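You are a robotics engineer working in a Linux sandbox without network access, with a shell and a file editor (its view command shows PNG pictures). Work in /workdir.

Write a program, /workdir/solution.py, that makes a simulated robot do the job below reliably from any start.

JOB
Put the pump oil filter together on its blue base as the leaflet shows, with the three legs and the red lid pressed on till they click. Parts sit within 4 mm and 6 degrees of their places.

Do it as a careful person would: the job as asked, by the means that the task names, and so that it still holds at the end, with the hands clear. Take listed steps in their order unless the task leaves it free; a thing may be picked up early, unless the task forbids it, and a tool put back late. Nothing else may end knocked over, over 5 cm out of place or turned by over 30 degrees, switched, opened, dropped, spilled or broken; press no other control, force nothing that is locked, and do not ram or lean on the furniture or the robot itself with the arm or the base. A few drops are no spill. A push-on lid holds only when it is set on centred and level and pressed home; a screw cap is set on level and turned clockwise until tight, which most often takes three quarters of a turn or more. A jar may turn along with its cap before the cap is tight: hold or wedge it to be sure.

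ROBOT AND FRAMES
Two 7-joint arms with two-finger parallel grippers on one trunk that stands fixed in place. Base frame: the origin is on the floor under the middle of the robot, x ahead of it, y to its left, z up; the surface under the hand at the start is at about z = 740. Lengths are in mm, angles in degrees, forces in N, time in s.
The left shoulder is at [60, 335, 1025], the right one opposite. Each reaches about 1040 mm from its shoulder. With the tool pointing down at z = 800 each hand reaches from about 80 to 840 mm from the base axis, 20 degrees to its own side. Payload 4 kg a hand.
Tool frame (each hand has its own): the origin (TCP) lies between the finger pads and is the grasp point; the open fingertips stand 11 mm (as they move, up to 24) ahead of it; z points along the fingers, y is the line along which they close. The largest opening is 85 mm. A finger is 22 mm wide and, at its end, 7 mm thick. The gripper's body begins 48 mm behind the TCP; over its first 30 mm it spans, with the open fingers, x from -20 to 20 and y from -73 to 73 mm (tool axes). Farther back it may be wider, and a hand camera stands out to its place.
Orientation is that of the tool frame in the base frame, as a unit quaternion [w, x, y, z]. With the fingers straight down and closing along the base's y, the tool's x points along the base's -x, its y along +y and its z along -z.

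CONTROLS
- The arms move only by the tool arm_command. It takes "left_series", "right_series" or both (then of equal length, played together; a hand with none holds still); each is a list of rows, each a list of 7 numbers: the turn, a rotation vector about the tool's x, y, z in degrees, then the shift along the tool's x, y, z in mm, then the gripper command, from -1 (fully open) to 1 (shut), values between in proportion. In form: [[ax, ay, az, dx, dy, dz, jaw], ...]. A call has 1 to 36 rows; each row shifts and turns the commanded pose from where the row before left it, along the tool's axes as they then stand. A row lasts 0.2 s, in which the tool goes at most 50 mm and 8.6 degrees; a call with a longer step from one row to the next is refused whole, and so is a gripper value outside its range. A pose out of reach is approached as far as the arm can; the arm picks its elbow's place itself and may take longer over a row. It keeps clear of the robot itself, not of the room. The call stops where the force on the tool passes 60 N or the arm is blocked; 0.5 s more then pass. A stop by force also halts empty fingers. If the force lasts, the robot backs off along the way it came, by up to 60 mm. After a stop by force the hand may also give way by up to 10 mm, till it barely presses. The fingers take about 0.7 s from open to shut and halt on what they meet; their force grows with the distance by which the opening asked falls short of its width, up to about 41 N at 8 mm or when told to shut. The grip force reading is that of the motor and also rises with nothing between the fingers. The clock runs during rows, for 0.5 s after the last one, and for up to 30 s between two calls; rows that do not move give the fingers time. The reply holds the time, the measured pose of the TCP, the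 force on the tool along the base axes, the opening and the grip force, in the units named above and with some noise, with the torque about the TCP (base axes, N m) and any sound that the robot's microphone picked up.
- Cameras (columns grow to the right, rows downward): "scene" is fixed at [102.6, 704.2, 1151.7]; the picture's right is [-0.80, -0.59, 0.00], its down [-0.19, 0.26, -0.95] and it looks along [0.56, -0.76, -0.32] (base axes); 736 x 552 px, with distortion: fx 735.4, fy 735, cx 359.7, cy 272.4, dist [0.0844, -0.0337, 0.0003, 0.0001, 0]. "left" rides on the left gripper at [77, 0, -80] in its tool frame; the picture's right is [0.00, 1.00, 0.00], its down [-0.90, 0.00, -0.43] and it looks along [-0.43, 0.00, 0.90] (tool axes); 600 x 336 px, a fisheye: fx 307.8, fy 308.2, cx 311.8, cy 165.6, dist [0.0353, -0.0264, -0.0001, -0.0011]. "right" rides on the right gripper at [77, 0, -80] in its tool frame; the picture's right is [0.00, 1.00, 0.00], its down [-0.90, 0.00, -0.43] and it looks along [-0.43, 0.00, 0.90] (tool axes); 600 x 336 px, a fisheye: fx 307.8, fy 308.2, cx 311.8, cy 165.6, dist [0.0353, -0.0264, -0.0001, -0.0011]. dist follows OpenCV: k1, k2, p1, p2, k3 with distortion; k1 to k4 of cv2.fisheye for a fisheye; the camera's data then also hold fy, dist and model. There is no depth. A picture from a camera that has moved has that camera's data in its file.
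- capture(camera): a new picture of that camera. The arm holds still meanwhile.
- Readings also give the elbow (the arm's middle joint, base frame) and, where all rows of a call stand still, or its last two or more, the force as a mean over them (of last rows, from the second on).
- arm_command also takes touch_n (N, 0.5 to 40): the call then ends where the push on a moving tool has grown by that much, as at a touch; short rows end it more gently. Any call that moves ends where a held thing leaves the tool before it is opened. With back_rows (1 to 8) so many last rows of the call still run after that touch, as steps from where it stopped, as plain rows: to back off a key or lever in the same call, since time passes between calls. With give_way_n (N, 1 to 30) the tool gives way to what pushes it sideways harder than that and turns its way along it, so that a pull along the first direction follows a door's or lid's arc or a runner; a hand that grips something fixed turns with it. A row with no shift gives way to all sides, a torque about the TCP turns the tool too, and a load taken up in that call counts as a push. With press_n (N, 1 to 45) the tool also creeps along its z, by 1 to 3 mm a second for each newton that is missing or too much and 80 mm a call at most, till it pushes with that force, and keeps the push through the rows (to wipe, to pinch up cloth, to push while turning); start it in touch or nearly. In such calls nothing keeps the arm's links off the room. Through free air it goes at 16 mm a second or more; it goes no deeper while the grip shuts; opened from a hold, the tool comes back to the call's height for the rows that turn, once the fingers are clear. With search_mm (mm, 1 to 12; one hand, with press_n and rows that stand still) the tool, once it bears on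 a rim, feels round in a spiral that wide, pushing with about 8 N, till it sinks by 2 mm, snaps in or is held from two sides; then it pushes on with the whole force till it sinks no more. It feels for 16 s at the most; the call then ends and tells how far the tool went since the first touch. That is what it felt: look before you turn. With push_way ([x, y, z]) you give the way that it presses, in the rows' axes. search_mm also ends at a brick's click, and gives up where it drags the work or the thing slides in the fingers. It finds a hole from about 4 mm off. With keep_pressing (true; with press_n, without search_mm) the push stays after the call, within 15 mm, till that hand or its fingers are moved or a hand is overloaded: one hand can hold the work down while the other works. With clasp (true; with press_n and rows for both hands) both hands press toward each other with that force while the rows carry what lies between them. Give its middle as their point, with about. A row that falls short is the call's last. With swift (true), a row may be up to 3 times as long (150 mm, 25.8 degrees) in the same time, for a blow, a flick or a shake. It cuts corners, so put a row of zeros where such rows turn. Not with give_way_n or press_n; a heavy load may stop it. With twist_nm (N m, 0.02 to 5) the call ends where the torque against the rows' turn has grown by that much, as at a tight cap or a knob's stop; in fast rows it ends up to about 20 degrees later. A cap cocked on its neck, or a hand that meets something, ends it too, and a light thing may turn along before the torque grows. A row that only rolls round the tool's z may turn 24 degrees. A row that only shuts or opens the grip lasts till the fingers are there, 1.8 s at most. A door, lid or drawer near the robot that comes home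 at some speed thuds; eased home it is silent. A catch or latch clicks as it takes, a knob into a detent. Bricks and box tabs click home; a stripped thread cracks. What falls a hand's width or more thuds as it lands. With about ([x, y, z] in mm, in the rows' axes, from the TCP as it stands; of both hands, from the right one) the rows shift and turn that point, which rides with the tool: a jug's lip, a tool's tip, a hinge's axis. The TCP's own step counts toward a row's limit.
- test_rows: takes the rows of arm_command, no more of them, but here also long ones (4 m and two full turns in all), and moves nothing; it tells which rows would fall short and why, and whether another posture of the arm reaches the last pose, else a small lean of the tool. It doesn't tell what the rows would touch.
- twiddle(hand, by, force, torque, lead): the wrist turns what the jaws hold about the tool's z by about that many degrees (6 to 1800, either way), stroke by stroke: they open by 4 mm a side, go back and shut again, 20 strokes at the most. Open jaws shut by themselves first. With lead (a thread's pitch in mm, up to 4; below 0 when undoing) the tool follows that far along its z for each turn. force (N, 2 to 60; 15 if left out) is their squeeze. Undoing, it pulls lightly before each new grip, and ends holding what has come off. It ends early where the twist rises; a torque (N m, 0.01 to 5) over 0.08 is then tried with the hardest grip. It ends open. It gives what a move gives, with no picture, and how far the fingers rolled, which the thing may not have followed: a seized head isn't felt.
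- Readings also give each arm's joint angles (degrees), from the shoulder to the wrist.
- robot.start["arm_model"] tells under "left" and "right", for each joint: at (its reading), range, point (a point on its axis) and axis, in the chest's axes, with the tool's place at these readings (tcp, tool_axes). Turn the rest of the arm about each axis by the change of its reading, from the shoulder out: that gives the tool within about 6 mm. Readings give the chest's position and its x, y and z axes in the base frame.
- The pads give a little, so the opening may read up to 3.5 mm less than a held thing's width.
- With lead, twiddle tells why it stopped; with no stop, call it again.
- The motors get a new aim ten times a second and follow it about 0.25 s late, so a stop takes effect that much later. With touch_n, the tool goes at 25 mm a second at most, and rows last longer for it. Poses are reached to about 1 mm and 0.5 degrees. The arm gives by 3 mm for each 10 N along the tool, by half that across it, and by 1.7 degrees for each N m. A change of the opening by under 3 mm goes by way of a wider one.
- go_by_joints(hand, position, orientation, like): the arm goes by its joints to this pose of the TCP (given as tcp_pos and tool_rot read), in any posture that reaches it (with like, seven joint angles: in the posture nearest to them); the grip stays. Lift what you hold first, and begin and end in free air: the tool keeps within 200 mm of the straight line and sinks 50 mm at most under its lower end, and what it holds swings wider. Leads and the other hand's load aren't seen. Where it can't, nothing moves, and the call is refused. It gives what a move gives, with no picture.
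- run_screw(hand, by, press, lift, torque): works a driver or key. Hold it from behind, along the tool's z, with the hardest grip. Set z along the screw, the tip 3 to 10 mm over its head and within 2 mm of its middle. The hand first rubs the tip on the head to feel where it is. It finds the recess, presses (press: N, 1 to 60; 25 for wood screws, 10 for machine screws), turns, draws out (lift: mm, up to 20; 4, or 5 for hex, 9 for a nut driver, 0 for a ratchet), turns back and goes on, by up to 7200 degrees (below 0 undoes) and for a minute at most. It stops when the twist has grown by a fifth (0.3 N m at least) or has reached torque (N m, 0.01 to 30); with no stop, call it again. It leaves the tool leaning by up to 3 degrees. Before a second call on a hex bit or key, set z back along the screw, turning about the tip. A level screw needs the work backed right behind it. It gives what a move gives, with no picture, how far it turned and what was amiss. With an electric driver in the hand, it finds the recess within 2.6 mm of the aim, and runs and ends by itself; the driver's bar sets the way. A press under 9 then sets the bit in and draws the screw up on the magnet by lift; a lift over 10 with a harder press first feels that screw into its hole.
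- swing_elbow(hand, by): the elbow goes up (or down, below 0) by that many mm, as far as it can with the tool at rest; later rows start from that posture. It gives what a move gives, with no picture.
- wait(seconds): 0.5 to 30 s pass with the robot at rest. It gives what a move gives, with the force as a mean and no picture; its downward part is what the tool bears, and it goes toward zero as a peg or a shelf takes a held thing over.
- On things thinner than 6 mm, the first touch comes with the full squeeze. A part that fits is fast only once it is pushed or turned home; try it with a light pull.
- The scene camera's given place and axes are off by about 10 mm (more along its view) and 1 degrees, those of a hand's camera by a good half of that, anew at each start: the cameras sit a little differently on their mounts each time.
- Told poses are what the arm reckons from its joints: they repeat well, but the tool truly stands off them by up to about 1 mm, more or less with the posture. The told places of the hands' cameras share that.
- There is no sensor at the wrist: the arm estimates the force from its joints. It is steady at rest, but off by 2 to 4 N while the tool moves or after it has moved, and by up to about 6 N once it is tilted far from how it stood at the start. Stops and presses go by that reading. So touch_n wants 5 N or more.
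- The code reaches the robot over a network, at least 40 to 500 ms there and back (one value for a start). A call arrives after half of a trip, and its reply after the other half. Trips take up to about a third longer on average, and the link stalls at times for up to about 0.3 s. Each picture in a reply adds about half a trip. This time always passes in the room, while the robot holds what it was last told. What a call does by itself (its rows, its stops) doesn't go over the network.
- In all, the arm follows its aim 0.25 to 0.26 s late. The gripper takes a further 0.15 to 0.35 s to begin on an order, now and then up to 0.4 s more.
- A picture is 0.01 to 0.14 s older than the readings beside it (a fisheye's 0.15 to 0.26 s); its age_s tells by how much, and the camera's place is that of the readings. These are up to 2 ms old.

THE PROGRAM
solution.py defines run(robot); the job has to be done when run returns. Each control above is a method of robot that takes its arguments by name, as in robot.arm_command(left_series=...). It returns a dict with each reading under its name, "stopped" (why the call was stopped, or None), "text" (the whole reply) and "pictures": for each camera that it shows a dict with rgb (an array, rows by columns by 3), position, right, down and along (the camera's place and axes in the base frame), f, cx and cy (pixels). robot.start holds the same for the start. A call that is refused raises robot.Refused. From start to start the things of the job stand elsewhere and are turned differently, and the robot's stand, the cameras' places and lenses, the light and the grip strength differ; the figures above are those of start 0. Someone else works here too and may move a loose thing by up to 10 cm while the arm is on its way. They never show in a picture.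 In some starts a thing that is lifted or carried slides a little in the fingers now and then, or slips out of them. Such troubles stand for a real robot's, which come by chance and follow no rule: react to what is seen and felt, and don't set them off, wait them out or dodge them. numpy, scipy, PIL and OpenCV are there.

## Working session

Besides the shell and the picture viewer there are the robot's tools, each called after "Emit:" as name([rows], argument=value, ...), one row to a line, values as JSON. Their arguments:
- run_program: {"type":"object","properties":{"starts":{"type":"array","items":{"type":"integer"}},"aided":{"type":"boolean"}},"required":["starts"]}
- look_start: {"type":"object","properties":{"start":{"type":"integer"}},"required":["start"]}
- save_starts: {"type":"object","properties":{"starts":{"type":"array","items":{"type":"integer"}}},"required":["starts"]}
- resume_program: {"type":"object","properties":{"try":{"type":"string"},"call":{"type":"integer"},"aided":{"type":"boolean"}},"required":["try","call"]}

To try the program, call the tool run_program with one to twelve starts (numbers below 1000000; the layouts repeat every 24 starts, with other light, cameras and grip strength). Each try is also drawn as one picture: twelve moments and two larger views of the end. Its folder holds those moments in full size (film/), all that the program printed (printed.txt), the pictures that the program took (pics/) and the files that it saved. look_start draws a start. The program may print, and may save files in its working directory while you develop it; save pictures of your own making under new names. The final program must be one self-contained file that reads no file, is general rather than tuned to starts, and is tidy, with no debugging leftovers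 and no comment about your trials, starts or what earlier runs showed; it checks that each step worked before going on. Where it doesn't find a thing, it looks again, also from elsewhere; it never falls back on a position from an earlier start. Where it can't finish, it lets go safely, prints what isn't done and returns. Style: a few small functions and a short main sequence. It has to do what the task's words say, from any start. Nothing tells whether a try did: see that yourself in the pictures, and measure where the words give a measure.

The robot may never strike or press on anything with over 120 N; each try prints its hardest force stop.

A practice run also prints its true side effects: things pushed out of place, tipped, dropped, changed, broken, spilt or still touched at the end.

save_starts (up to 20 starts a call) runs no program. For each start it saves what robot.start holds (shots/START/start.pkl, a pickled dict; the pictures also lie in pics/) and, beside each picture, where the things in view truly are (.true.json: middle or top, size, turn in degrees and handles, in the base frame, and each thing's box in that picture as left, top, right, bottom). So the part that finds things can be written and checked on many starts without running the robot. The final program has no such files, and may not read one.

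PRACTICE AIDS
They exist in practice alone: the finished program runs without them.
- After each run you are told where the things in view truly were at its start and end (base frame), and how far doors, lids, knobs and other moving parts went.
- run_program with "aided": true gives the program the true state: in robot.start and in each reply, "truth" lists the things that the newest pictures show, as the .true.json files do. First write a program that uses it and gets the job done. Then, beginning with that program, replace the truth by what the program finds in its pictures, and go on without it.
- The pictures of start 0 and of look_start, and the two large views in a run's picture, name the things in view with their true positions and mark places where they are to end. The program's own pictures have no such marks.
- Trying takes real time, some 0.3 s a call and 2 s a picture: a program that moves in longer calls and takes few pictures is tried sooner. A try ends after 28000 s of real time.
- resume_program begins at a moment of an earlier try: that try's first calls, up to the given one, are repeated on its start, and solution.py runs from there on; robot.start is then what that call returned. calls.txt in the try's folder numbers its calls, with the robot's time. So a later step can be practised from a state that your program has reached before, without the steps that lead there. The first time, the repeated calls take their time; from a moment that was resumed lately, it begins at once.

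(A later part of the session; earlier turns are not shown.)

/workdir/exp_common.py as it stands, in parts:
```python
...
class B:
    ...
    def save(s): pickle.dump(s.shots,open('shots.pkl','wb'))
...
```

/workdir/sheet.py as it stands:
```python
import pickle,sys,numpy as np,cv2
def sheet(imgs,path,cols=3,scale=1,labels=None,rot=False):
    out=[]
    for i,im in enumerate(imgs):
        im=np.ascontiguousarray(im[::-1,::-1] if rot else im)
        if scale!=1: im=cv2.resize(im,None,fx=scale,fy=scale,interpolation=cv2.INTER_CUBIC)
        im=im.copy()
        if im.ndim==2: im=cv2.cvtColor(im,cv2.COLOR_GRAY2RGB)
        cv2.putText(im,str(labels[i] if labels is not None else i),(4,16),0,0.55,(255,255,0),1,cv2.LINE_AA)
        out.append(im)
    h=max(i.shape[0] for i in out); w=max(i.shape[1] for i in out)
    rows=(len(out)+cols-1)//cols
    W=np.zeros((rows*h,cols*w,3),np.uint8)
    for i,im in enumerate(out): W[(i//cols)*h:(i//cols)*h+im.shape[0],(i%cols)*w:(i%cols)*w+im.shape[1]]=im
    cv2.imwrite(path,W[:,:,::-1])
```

View /workdir/tmp/a.png

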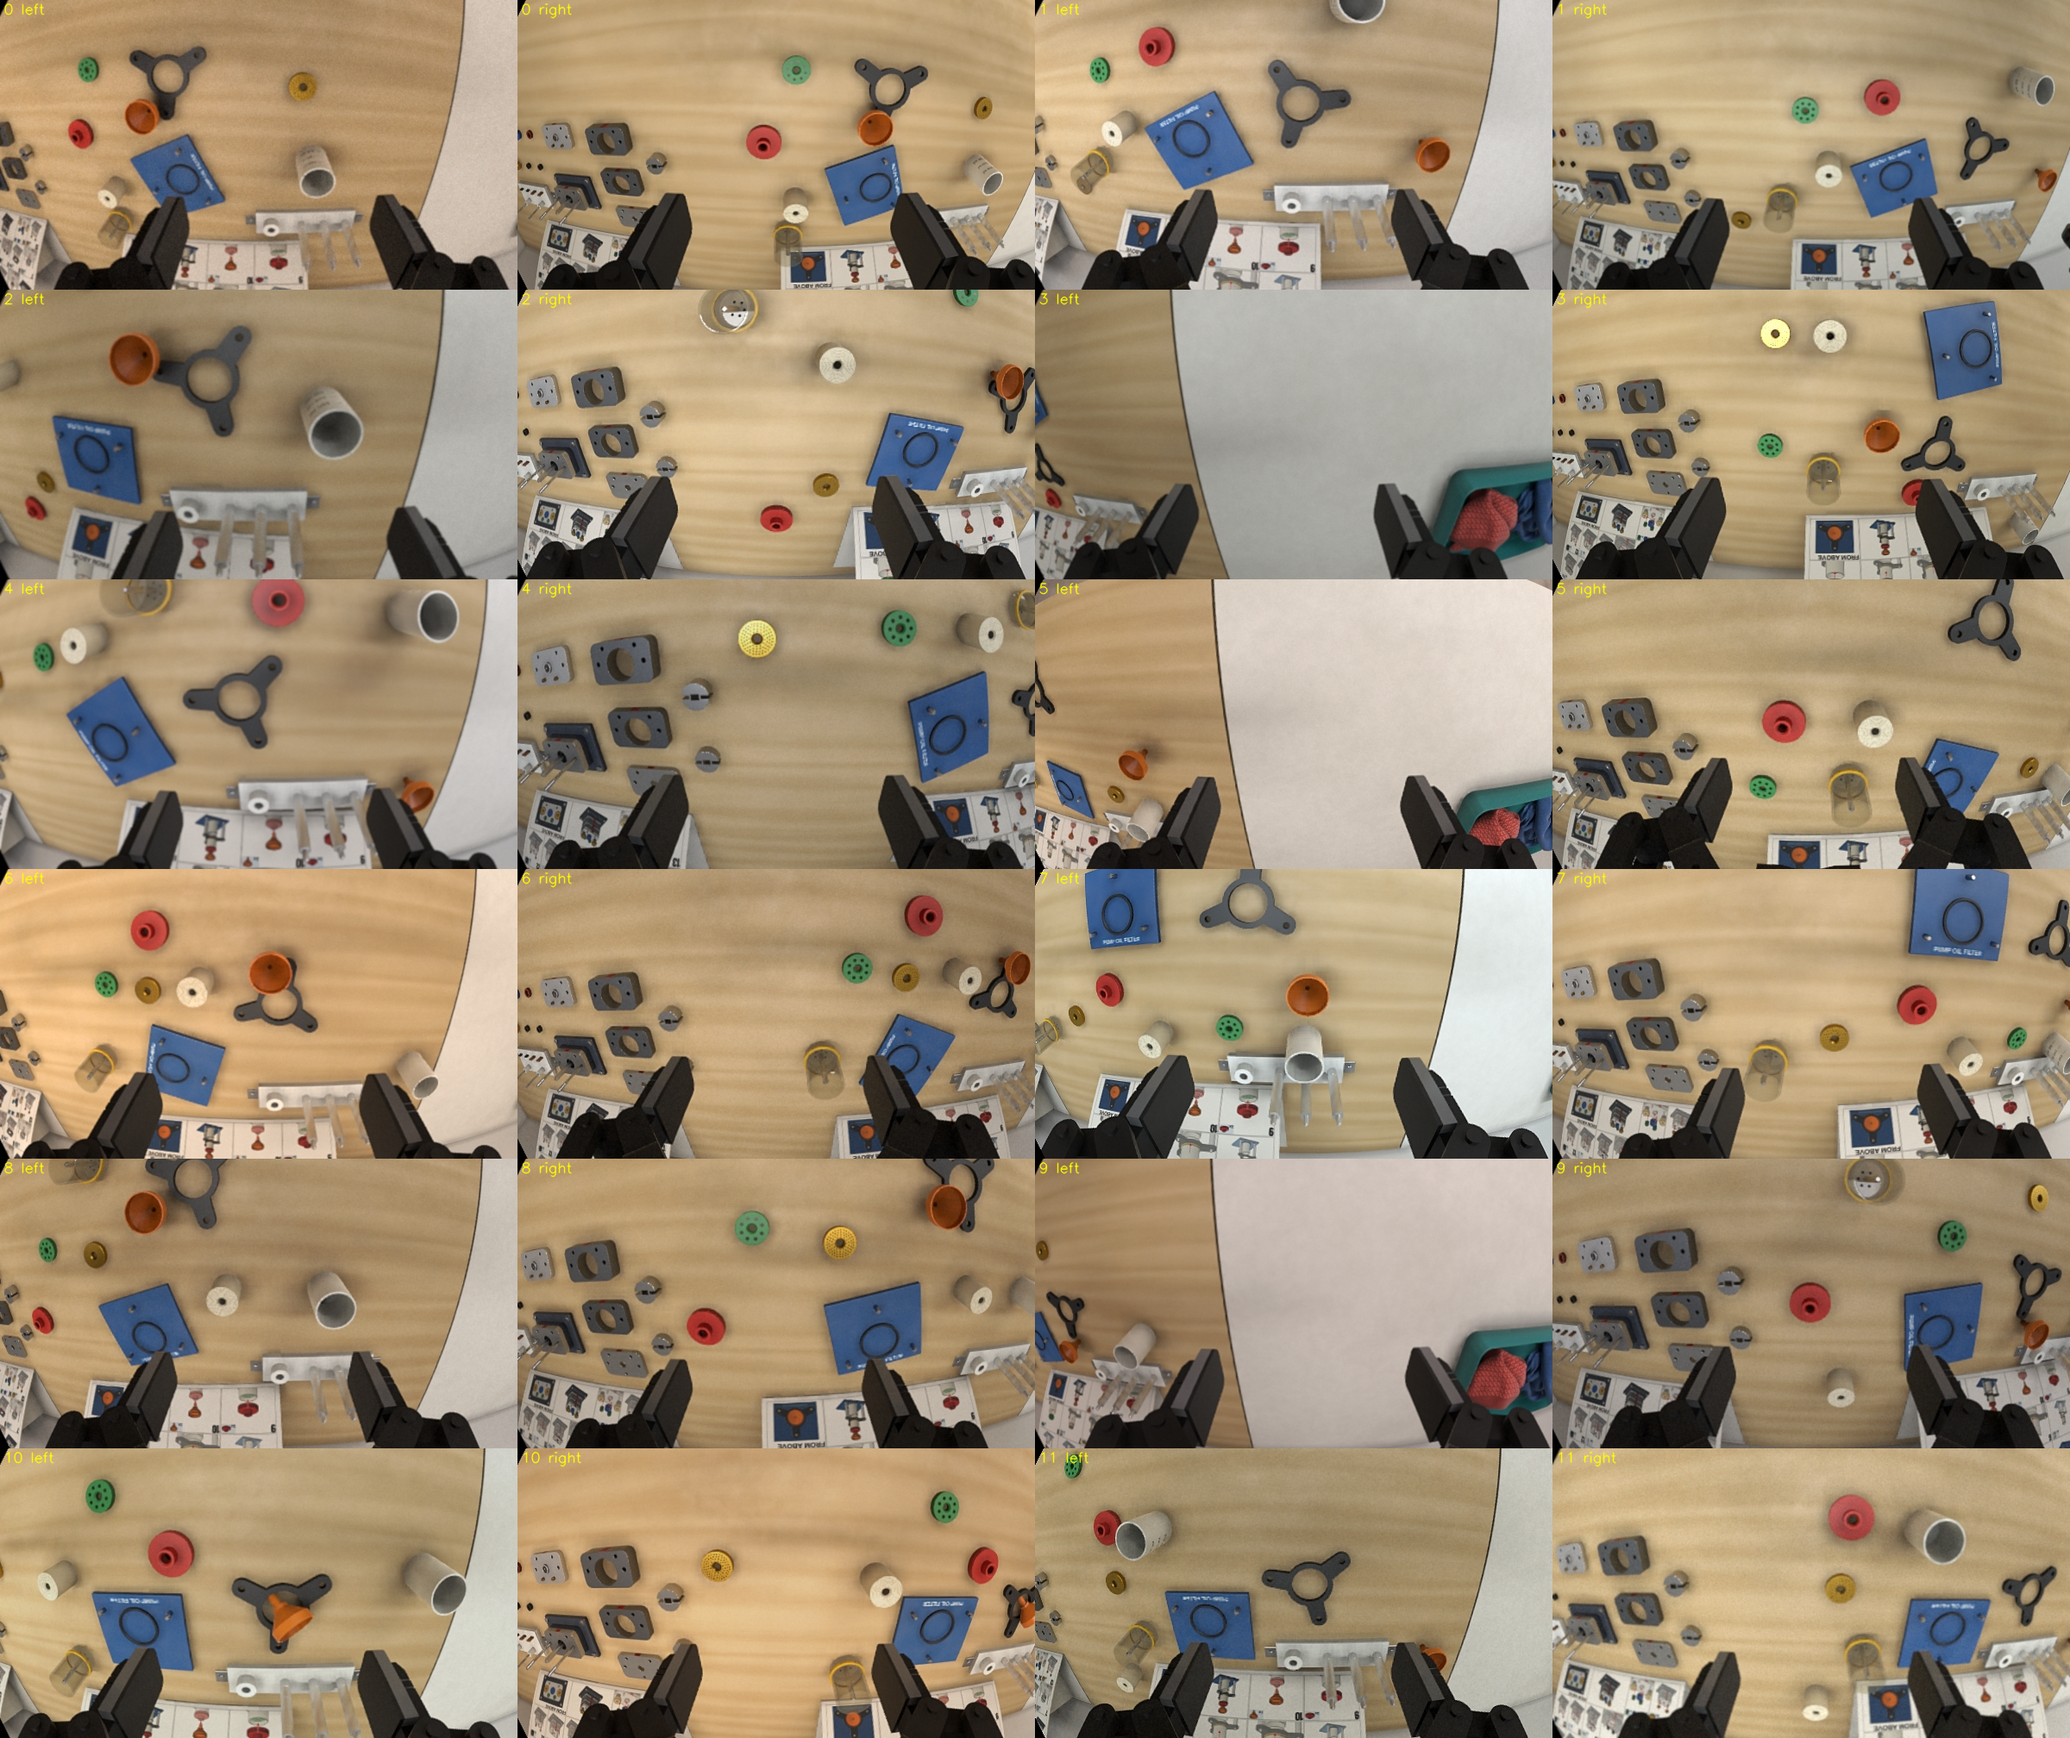

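```bash
cd /workdir; python3 -c "
from sheet import *
S=pickle.load(open('runs/004_start0/shots.pkl','rb'))
ims=[];lab=[]
for i,(x,y) in {0:(320,150),3:(318,145),6:(318,130),7:(320,145),9:(305,200),10:(320,165),12:(328,165),14:(320,160),17:(318,150),25:(318,150),30:(318,140),23:(400,130),18:(410,140),31:(250,140),33:(330,130),21:(270,180)}.items():
    im=S[i]['pic']['rgb'];ims.append(im[y-85:y+85,x-85:x+85]);lab.append(i)
sheet(ims,'tmp/a.png',cols=4,labels=lab,scale=3)
"
```

```text
(no output)
```

View /workdir/tmp/a.png

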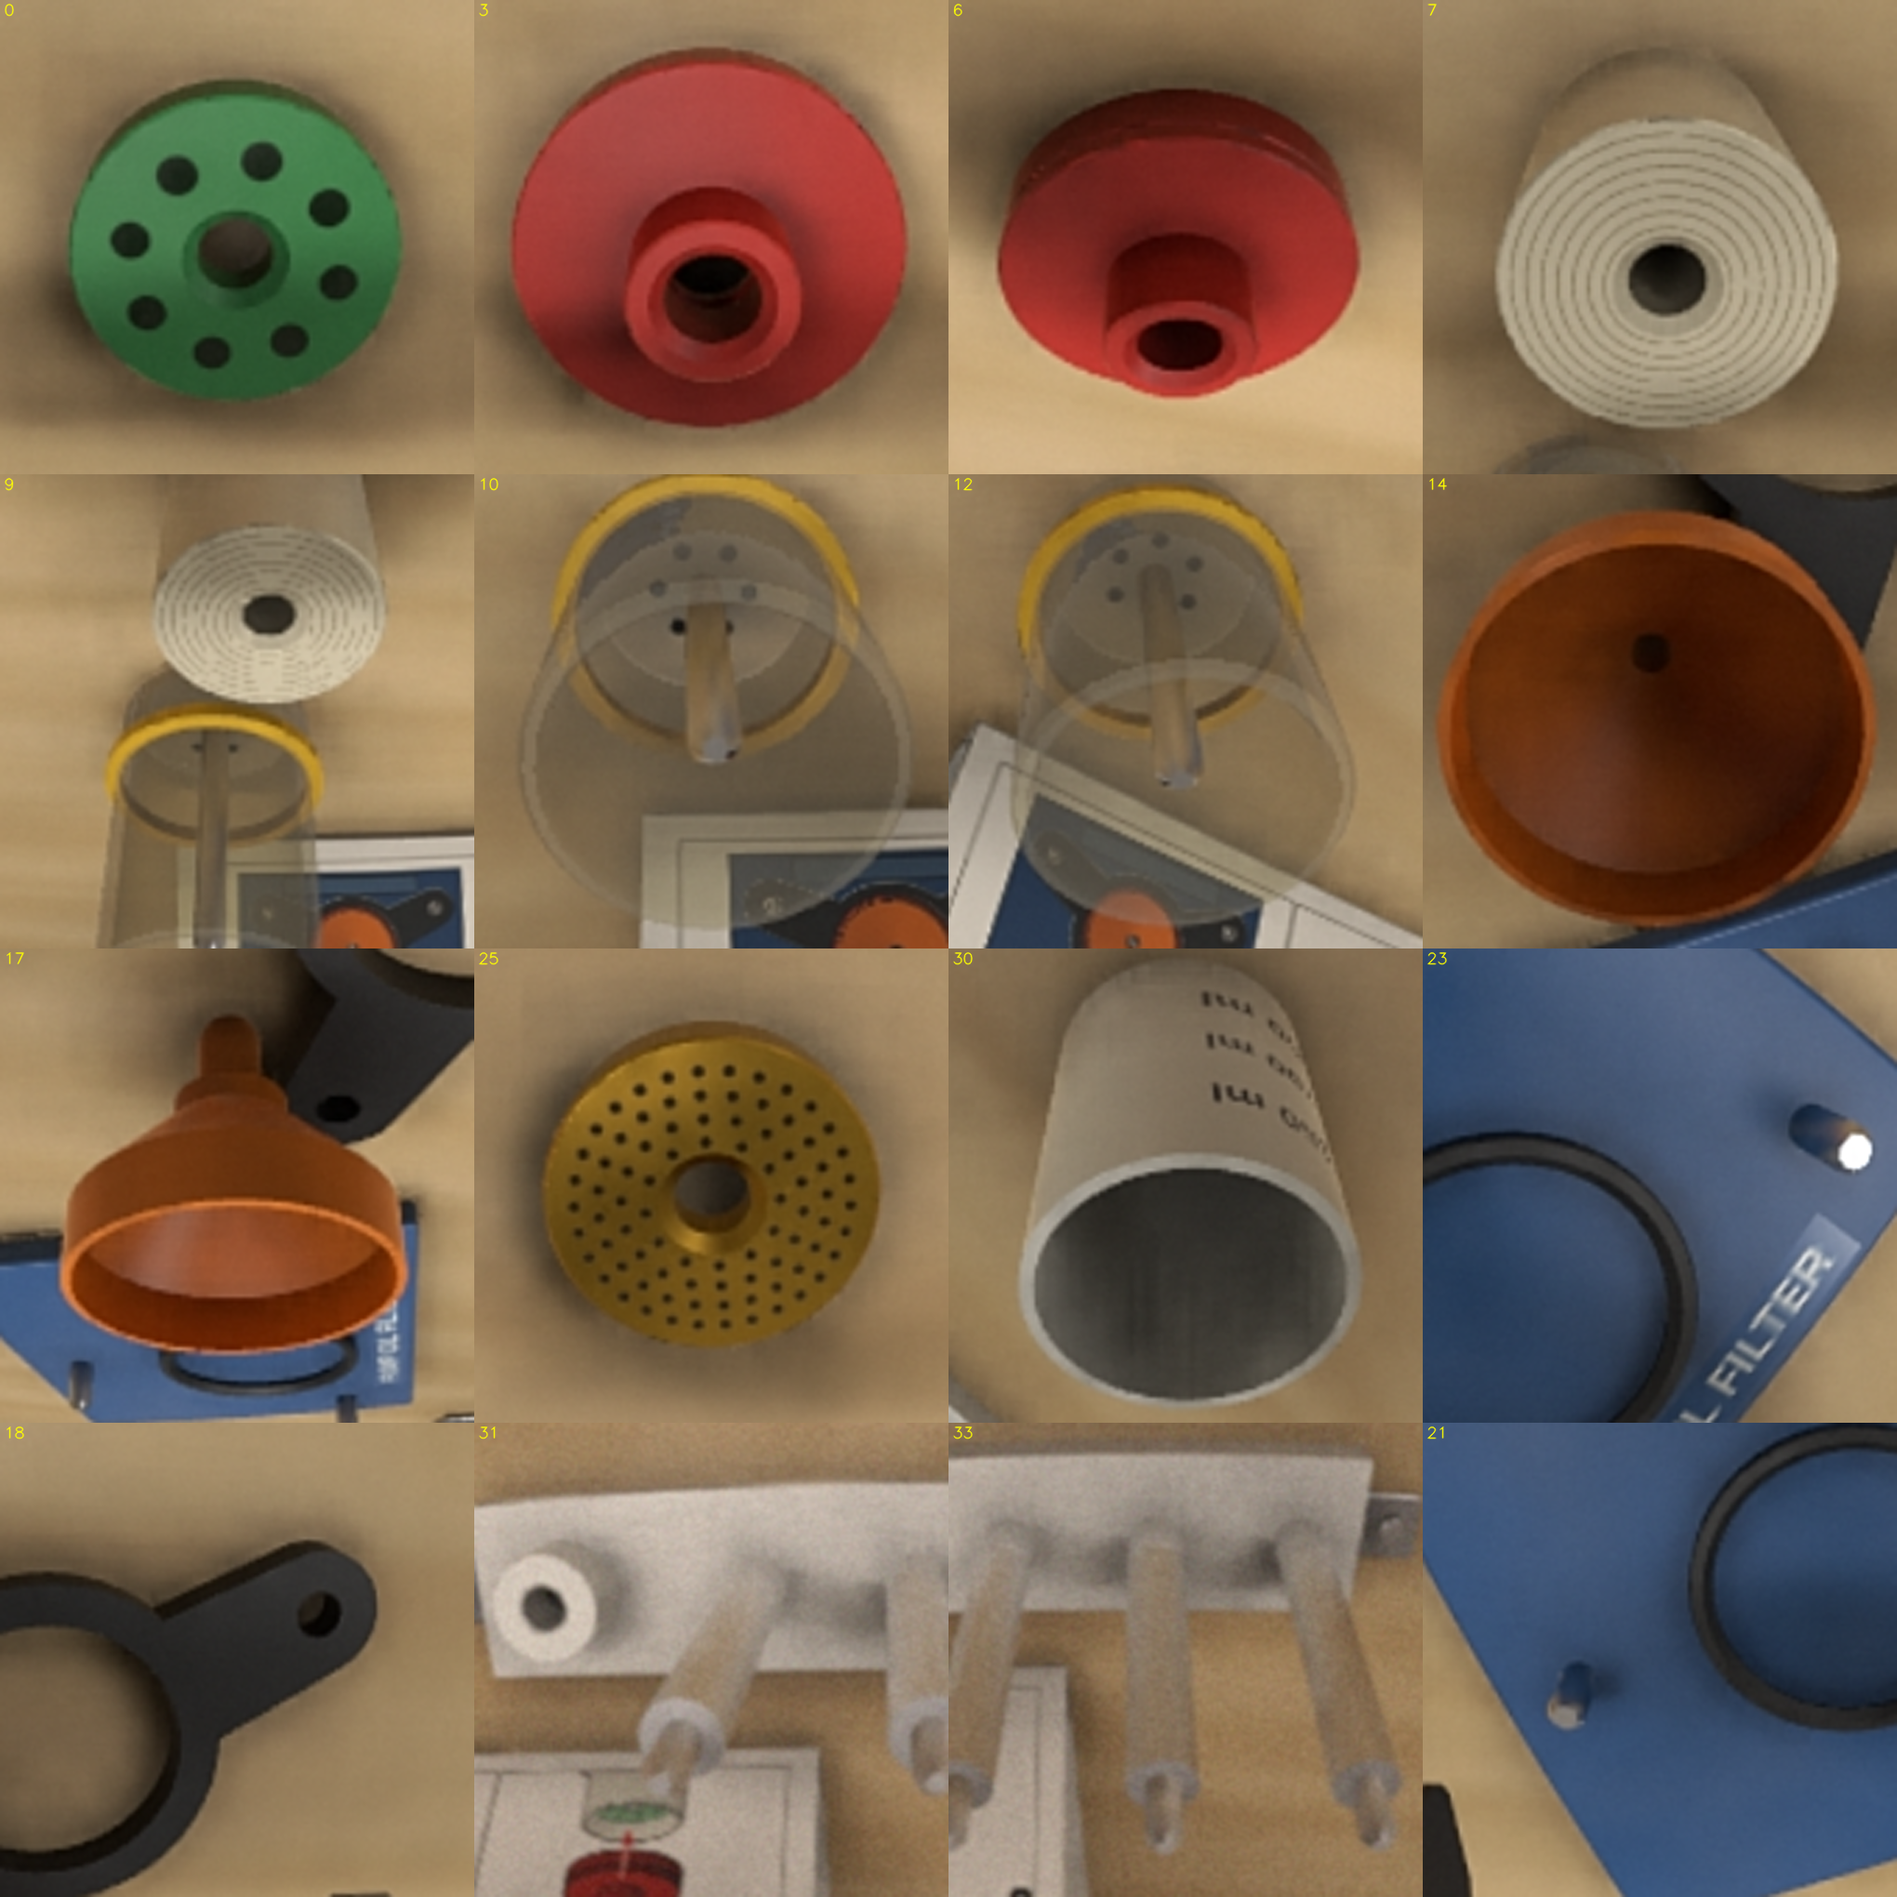

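```bash
cd /workdir; cat > vis0.py <<'EOF'
import numpy as np, cv2, pickle
from scipy.spatial.transform import Rotation as Rot
from scipy.optimize import least_squares
np.set_printoptions(precision=2,suppress=True,linewidth=200)
def pose(p=(0,0,0),rv=(0,0,0)):
    T=np.eye(4);T[:3,:3]=cv2.Rodrigues(np.radians(np.array(rv,float)))[0];T[:3,3]=p;return T
def at(T,P): return P@T[:3,:3].T+T[:3,3]
inv=np.linalg.inv
def Rq(q): return Rot.from_quat([q[1],q[2],q[3],q[0]]).as_matrix()
NOM=pose((77,0,-80))@pose(rv=(0,-25.45,0))@pose(rv=(0,0,90))
class View:
    def __init__(s,pic,last=None,h=None):
        s.rgb=pic['rgb'];s.pic=pic
        s.told=np.eye(4);s.told[:3,:3]=Rot.from_matrix(np.array([pic['right'],pic['down'],pic['along']]).T).as_matrix();s.told[:3,3]=pic['position']
        if last is not None:
            s.tool=np.eye(4);s.tool[:3,:3]=Rq(last[h+'_tool_rot']);s.tool[:3,3]=last[h+'_tcp_pos']
        L=np.log(cv2.GaussianBlur(s.rgb.astype(np.float32),(0,0),0.7)+20)
        s.img=L@np.array([[1/3,1/3,1/3],[1,-1,0],[.5,.5,-1]],np.float32).T
    def project(s,C):
        p=s.pic;r=np.hypot(C[...,0],C[...,1])+1e-9;t=np.arctan2(r,C[...,2]);k=p['dist'];t2=t*t
        d=t*(1+t2*(k[0]+t2*(k[1]+t2*(k[2]+t2*k[3]))))/r
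        return np.stack([C[...,0]*d*p['f']+p['cx'],C[...,1]*d*p['fy']+p['cy']],-1)
    def ray(s,uv):
        p=s.pic;uv=np.array(uv,float);x=(uv[...,0]-p['cx'])/p['f'];y=(uv[...,1]-p['cy'])/p['fy'];d=np.hypot(x,y)+1e-12;t=d.copy();k=p['dist']
        for _ in range(8):
            t2=t*t;t=d/(1+t2*(k[0]+t2*(k[1]+t2*(k[2]+t2*k[3]))))
        return np.stack([x/d*np.sin(t),y/d*np.sin(t),np.cos(t)],-1)
    def sample(s,uv,img=None):
        uv=uv.astype(np.float32)
        return cv2.remap(s.img if img is None else img,uv[...,0],uv[...,1],cv2.INTER_CUBIC,borderMode=cv2.BORDER_REPLICATE)
def circle(r,z,c=(0,0),n=60):
    a=np.arange(n)*2*np.pi/n
    return np.c_[c[0]+r*np.cos(a),c[1]+r*np.sin(a),np.full(n,z)],np.c_[-np.sin(a),np.cos(a),0*a]
def line(a,b,n=30):
    a=np.array(a,float);b=np.array(b,float);t=np.linspace(.06,.94,n)[:,None]
    return a+t*(b-a),np.tile((b-a)/np.linalg.norm(b-a),(n,1))
def search(v,T,P,D,reach):
    uv=v.project(at(T,P));d=v.project(at(T,P+.1*D))-uv
    n=np.c_[-d[:,1],d[:,0]]/np.linalg.norm(d,axis=1)[:,None]
    s=np.arange(-reach-1,reach+1.01,.5)
    prof=v.sample(uv[:,None]+s[None,:,None]*n[:,None])
    g=np.linalg.norm(prof[:,2:]-prof[:,:-2],axis=2)
    mid=g[:,1:-1];peak=(mid>=g[:,:-2])&(mid>g[:,2:])
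    sc=mid*peak*np.exp(-.5*(s[2:-2]/reach)**2)
    k=sc.argmax(1);i=np.arange(len(k));a,b,c=g[i,k],g[i,k+1],g[i,k+2]
    off=s[k+2]+.5*np.clip(.5*(a-c)/(a-2*b+c-1e-9),-1,1)
    ok=(sc[i,k]>.015)&(uv>3).all(1)&(uv<[596,332]).all(1)
    return uv+off[:,None]*n,n,ok*np.sqrt(np.minimum(b/.08,1))
EOF
cat > m1.py <<'EOF'
from vis0 import *
from sheet import sheet
S=pickle.load(open('runs/004_start0/shots.pkl','rb'))
V=[View(s['pic'],s['last'],s['hand']) for s in S]
objs={'spreader':([411,-192],[0,1,2,18,19,15,4],22,750),'lid':([534,-244],[3,4,5,6,14,15],30,756),'cart':([654,-189],[7,8,9,12,21,22],22,792),'funnel':([489,-70],[14,15,16,17],28,796),'strainer':([458,179],[25,26,27],22,750),'beaker':([589,201],[28,30],27.5,818)}
names=list(objs)
import sys
for mode in ('cam','tool','mix'):
  x=np.r_[np.zeros(6),np.concatenate([[*o[0],o[3],o[2]] for o in objs.values()])].astype(float)
  x[:6]=[0,0,0,0,0,0];x0=x.copy()
  def cam(v,x):
    if mode=='cam': B=v.told
    elif mode=='tool': B=v.tool@NOM
    else:
        B=v.told.copy();B[:3,3]=v.tool[:3,3]+(v.told@inv(NOM))[:3,:3]@NOM[:3,3]
    return B@pose(x[:3],x[3:6])
  def items(x):
    for j,nm in enumerate(names):
        q=x[6+4*j:10+4*j]
        for i in objs[nm][1]:
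            yield i,inv(cam(V[i],x)),circle(q[3],q[2],q[:2])
  for it,reach in enumerate((16,14,10,8,6,4,3,2,2,2)):
    M=[search(V[i],T,*c,reach) for i,T,c in items(x)]
    sig=np.r_[5,5,5,1,1,1,np.tile([.3,.3,.3,.1] if it<5 else [10,10,10,10],len(names))]
    def res(x): return np.concatenate([((V[i].project(at(T,c[0]))-m[0])*m[1]).sum(1)*m[2] for (i,T,c),m in zip(items(x),M)]+[(x-x0)/sig*(5 if it<5 else 1)])
    r=least_squares(res,x,loss='cauchy',f_scale=reach/4,max_nfev=15);x=r.x
  print(mode,x[:6],np.median(np.abs(r.fun)),r.cost)
  for j,nm in enumerate(names): print(nm,x[6+4*j:10+4*j])
  if mode=='cam': np.save('tmp/mount_r0.npy',x[:6])
ims=[]
for i,T,c in items(x):
    uv=V[i].project(at(T,c[0]));im=cv2.resize(V[i].rgb,None,fx=3,fy=3,interpolation=cv2.INTER_CUBIC)
    for u in uv: cv2.circle(im,tuple(np.round(u*3+1).astype(int)),1,(0,255,255),-1)
    ims.append(cv2.getRectSubPix(im,(500,500),tuple(uv.mean(0)*3)))
sheet(ims[:16],'tmp/a.png',cols=4)
EOF
python3 m1.py
```

```text
cam [-3.5   2.46 13.79  0.1   0.85 -0.3 ] 0.33055972672663514 127.09907517153222
spreader [ 409.31 -191.5   748.62   22.02]
lid [ 532.17 -243.71  751.48   29.88]
cart [ 652.19 -187.68  790.63   22.13]
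funnel [487.48 -69.01 794.66  26.34]
strainer [456.76 180.47 748.76  21.9 ]
beaker [586.97 202.72 816.36  25.09]
tool [-3.53  2.25 14.14  0.02  0.77 -0.2 ] 0.3292372708644181 125.44709190832808
spreader [ 410.44 -191.55  747.99   22.05]
lid [ 533.3  -243.72  751.12   29.84]
cart [ 653.18 -187.69  790.37   22.12]
funnel [488.26 -69.35 794.95  26.13]
strainer [457.58 180.4  748.62  21.78]
beaker [587.82 202.32 816.64  24.95]
mix [-3.64  2.29 14.12  0.01  0.82 -0.31] 0.3064607429710794 118.28364176274692
spreader [ 410.46 -191.58  748.07   22.04]
lid [ 533.25 -243.76  751.16   29.85]
cart [ 653.2  -187.69  790.54   22.11]
funnel [488.29 -69.32 795.01  26.14]
strainer [457.64 180.42 748.66  21.78]
beaker [587.91 202.39 816.54  24.96]
```

View /workdir/tmp/a.png

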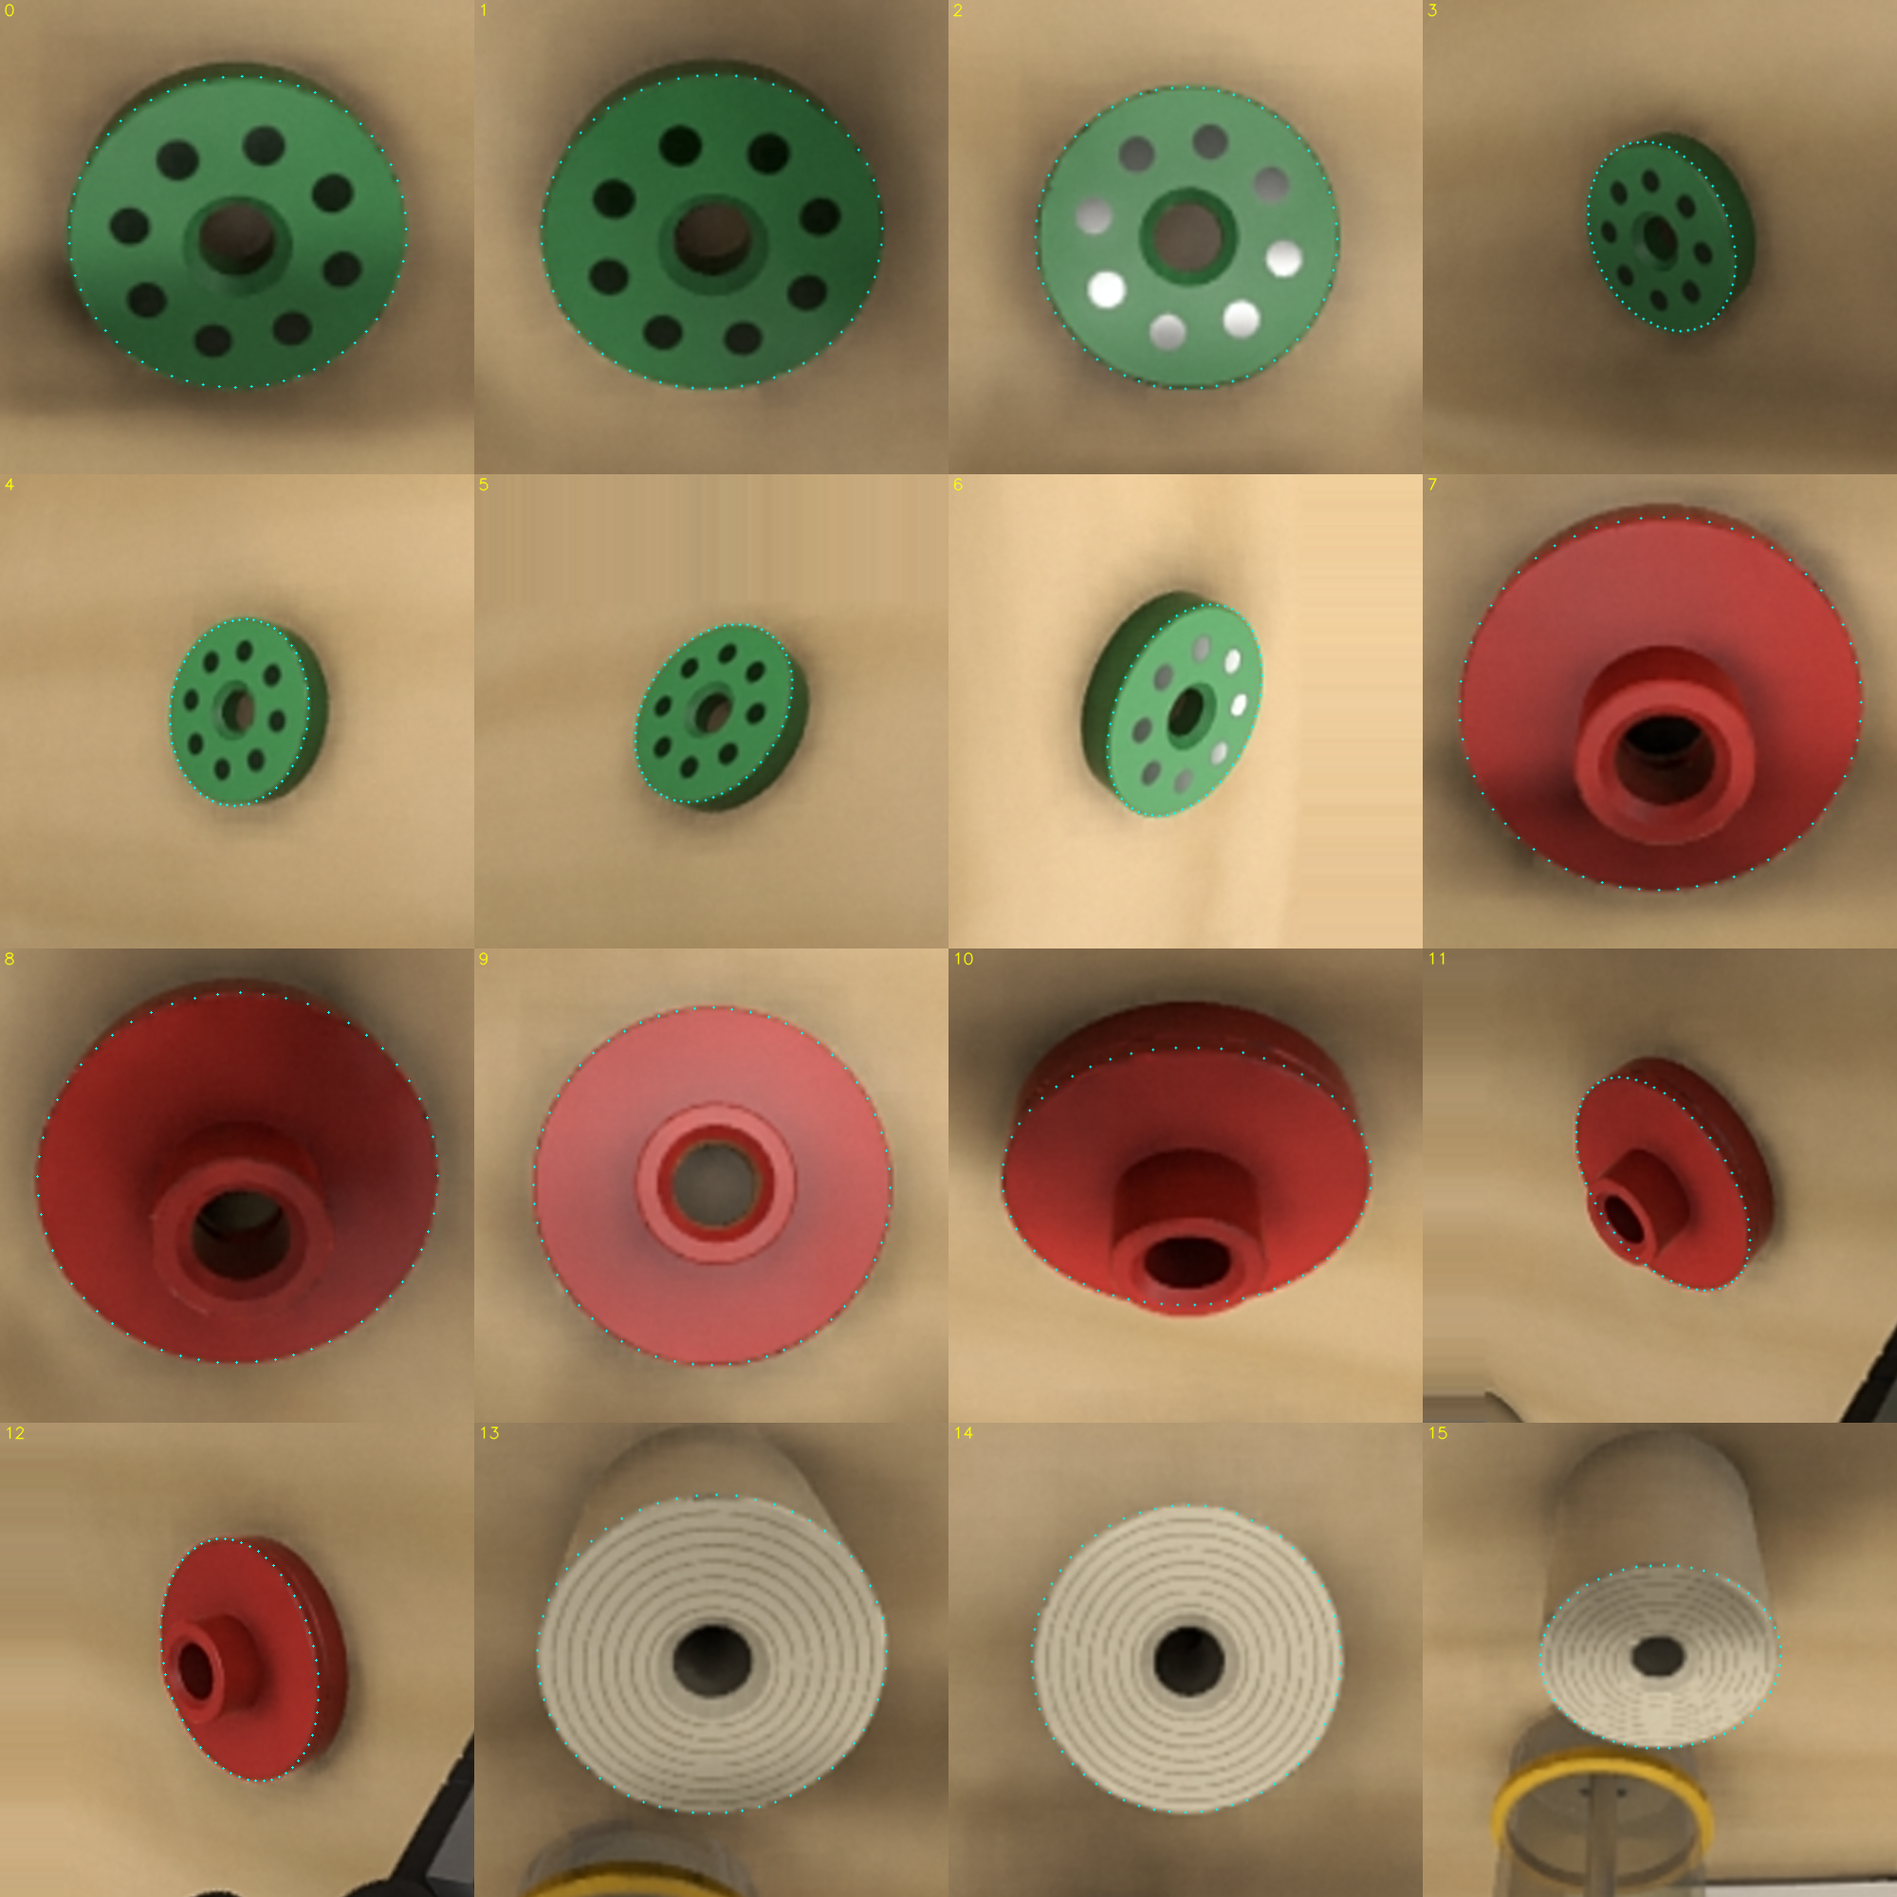

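```bash
cd /workdir; cat > m2.py <<'EOF'
from vis0 import *
from sheet import sheet
from scipy.ndimage import maximum_filter
S=pickle.load(open('runs/004_start0/shots.pkl','rb'))
V=[View(s['pic'],s['last'],s['hand']) for s in S]
m=np.load('tmp/mount_r0.npy')
for v in V: v.T=pose((0,0,1.35))@v.told@pose(m[:3],m[3:])
def accum(c,idx,rmax,zmax,zmin=-3):
    rs=np.arange(1,rmax,.2);zs=np.arange(zmin,zmax,.25)
    a=np.arange(48)*2*np.pi/48
    out=np.zeros((len(zs),len(rs)))
    for i in idx:
        v=V[i];T=inv(v.T)
        gx=cv2.Sobel(v.img,-1,1,0)/8;gy=cv2.Sobel(v.img,-1,0,1)/8
        for k,z in enumerate(zs):
            P=np.stack([c[0]+rs[:,None]*np.cos(a),c[1]+rs[:,None]*np.sin(a),np.full((len(rs),48),740+z)],-1)
            uv=v.project(at(T,P));d=np.roll(uv,-1,1)-np.roll(uv,1,1);d/=np.linalg.norm(d,axis=-1)[...,None]
            g=np.linalg.norm(-d[...,1:]*v.sample(uv,gx)+d[...,:1]*v.sample(uv,gy),axis=-1)
            out[k]+=(g/(g+.04)).mean(1)
    out/=len(idx)
    pk=(out==maximum_filter(out,(13,7)))
    L=sorted([(round(out[k,j],2),round(rs[j],1),round(zs[k],2)) for k,j in zip(*np.nonzero(pk))],reverse=True)[:12]
    print([tuple(map(float,l)) for l in L])
    im=np.clip((out-out.min())/(out.max()-out.min()),0,1)**1.5*255
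    im=cv2.resize(im[::-1].astype(np.uint8),None,fx=2,fy=2.5)
    im=cv2.cvtColor(im,cv2.COLOR_GRAY2RGB)
    for z in range(0,int(zmax),10): y=int((zmax-z)*10);cv2.line(im,(0,y),(12,y),(255,0,0));cv2.putText(im,str(z),(12,y+4),0,.4,(255,80,80))
    for r in range(5,int(rmax),5): x=int((r-1)*10);cv2.line(im,(x,im.shape[0]-10),(x,im.shape[0]),(255,0,0))
    return im
def ortho(i,c,z,yaw,half,sc):
    g=(np.arange(2*half*sc+1)/sc-half);X,Y=np.meshgrid(g,-g)
    P=at(pose((*c,z),(0,0,yaw)),np.stack([X,Y,0*X],-1))
    im=V[i].sample(V[i].project(at(inv(V[i].T),P)),V[i].rgb)
    for t in range(-half//10*10,half+1,10):
        k=int((t+half)*sc)
        for t2 in range(-half//10*10,half+1,10):
            cv2.circle(im,(k,int((t2+half)*sc)),2 if t==0 or t2==0 else 1,(0,255,255),-1)
    return im
if __name__=='__main__':
    ims=[]
    for nm,c,idx,rm,zm in [('spreader',(409.31,-191.5),[0,1,2,18,19,15,4],26,15),('lid',(532.17,-243.71),[3,4,5,6,14,15],34,32),('cart',(652.19,-187.68),[7,8,9,12,21,22],26,56),('funnel',(487.48,-69.01),[14,15,16,17,18,19],32,60),('beaker',(586.97,202.72),[28,30],32,82),('cup',(734.2,-200.7),[10,11,12,9,7],34,90)]:
        print(nm);ims.append(accum(c,idx,rm,zm))
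    sheet(ims,'tmp/a.png',cols=6)
    sheet([ortho(21,(630.2,-45.8),750,-158,90,5),ortho(23,(630.2,-45.8),750,-158,90,5),ortho(19,(425.3,-49),749,146,90,5),ortho(18,(425.3,-49),749,146,90,5)],'tmp/b.png',cols=2)
EOF
python3 m2.py
```

```text
spreader
[(0.84, 5.0, 8.5), (0.82, 22.0, 10.0), (0.74, 7.0, 10.75), (0.57, 1.0, 13.75), (0.54, 2.0, 14.75), (0.5, 7.2, -3.0), (0.49, 19.4, -3.0), (0.49, 12.0, 11.0), (0.48, 15.8, 11.0), (0.44, 12.8, -2.75), (0.43, 18.8, 14.75), (0.43, 15.6, 14.75)]
lid
[(0.87, 6.6, 26.75), (0.82, 29.8, 13.0), (0.77, 8.6, 29.25), (0.7, 12.2, 28.25), (0.66, 12.2, 14.5), (0.64, 3.4, 20.0), (0.6, 1.2, 22.25), (0.58, 10.2, 8.75), (0.58, 7.4, 14.75), (0.57, 1.0, 31.5), (0.56, 7.8, 10.0), (0.56, 6.4, 12.25)]
cart
[(0.9, 4.8, 50.5), (0.73, 22.0, 52.25), (0.59, 6.8, 52.75), (0.56, 1.6, 47.0), (0.55, 1.2, 55.5), (0.54, 2.4, 53.75), (0.42, 3.4, 32.25), (0.4, 3.8, 35.5), (0.39, 19.8, 49.0), (0.39, 10.0, 40.25), (0.39, 8.6, 52.25), (0.38, 14.4, 44.25)]
funnel
[(0.84, 26.4, 56.0), (0.76, 28.0, 56.25), (0.7, 28.4, 44.0), (0.7, 27.2, 44.0), (0.6, 4.2, -0.25), (0.56, 2.8, 23.75), (0.55, 3.4, 19.25), (0.55, 3.2, 21.5), (0.51, 25.2, 52.25), (0.5, 2.6, 14.75), (0.49, 1.8, 28.25), (0.47, 4.4, 7.75)]
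beaker
[(0.84, 25.0, 77.5), (0.69, 27.8, 77.5), (0.48, 28.2, 2.0), (0.48, 1.0, 41.25), (0.45, 22.6, 70.0), (0.45, 1.0, 25.75), (0.41, 28.6, 39.75), (0.4, 31.8, 71.5), (0.4, 28.6, 26.5), (0.4, 28.4, 45.0), (0.4, 28.2, 57.25), (0.4, 28.0, 61.75)]
cup
[(0.69, 25.6, 27.5), (0.67, 28.4, 20.25), (0.65, 30.0, 27.25), (0.62, 26.0, 23.0), (0.54, 1.0, -3.0), (0.46, 22.2, 12.25), (0.45, 25.8, 1.5), (0.44, 24.2, 17.5), (0.44, 3.8, 76.5), (0.43, 11.6, 5.0), (0.43, 9.6, -1.25), (0.43, 3.6, 5.0)]
```

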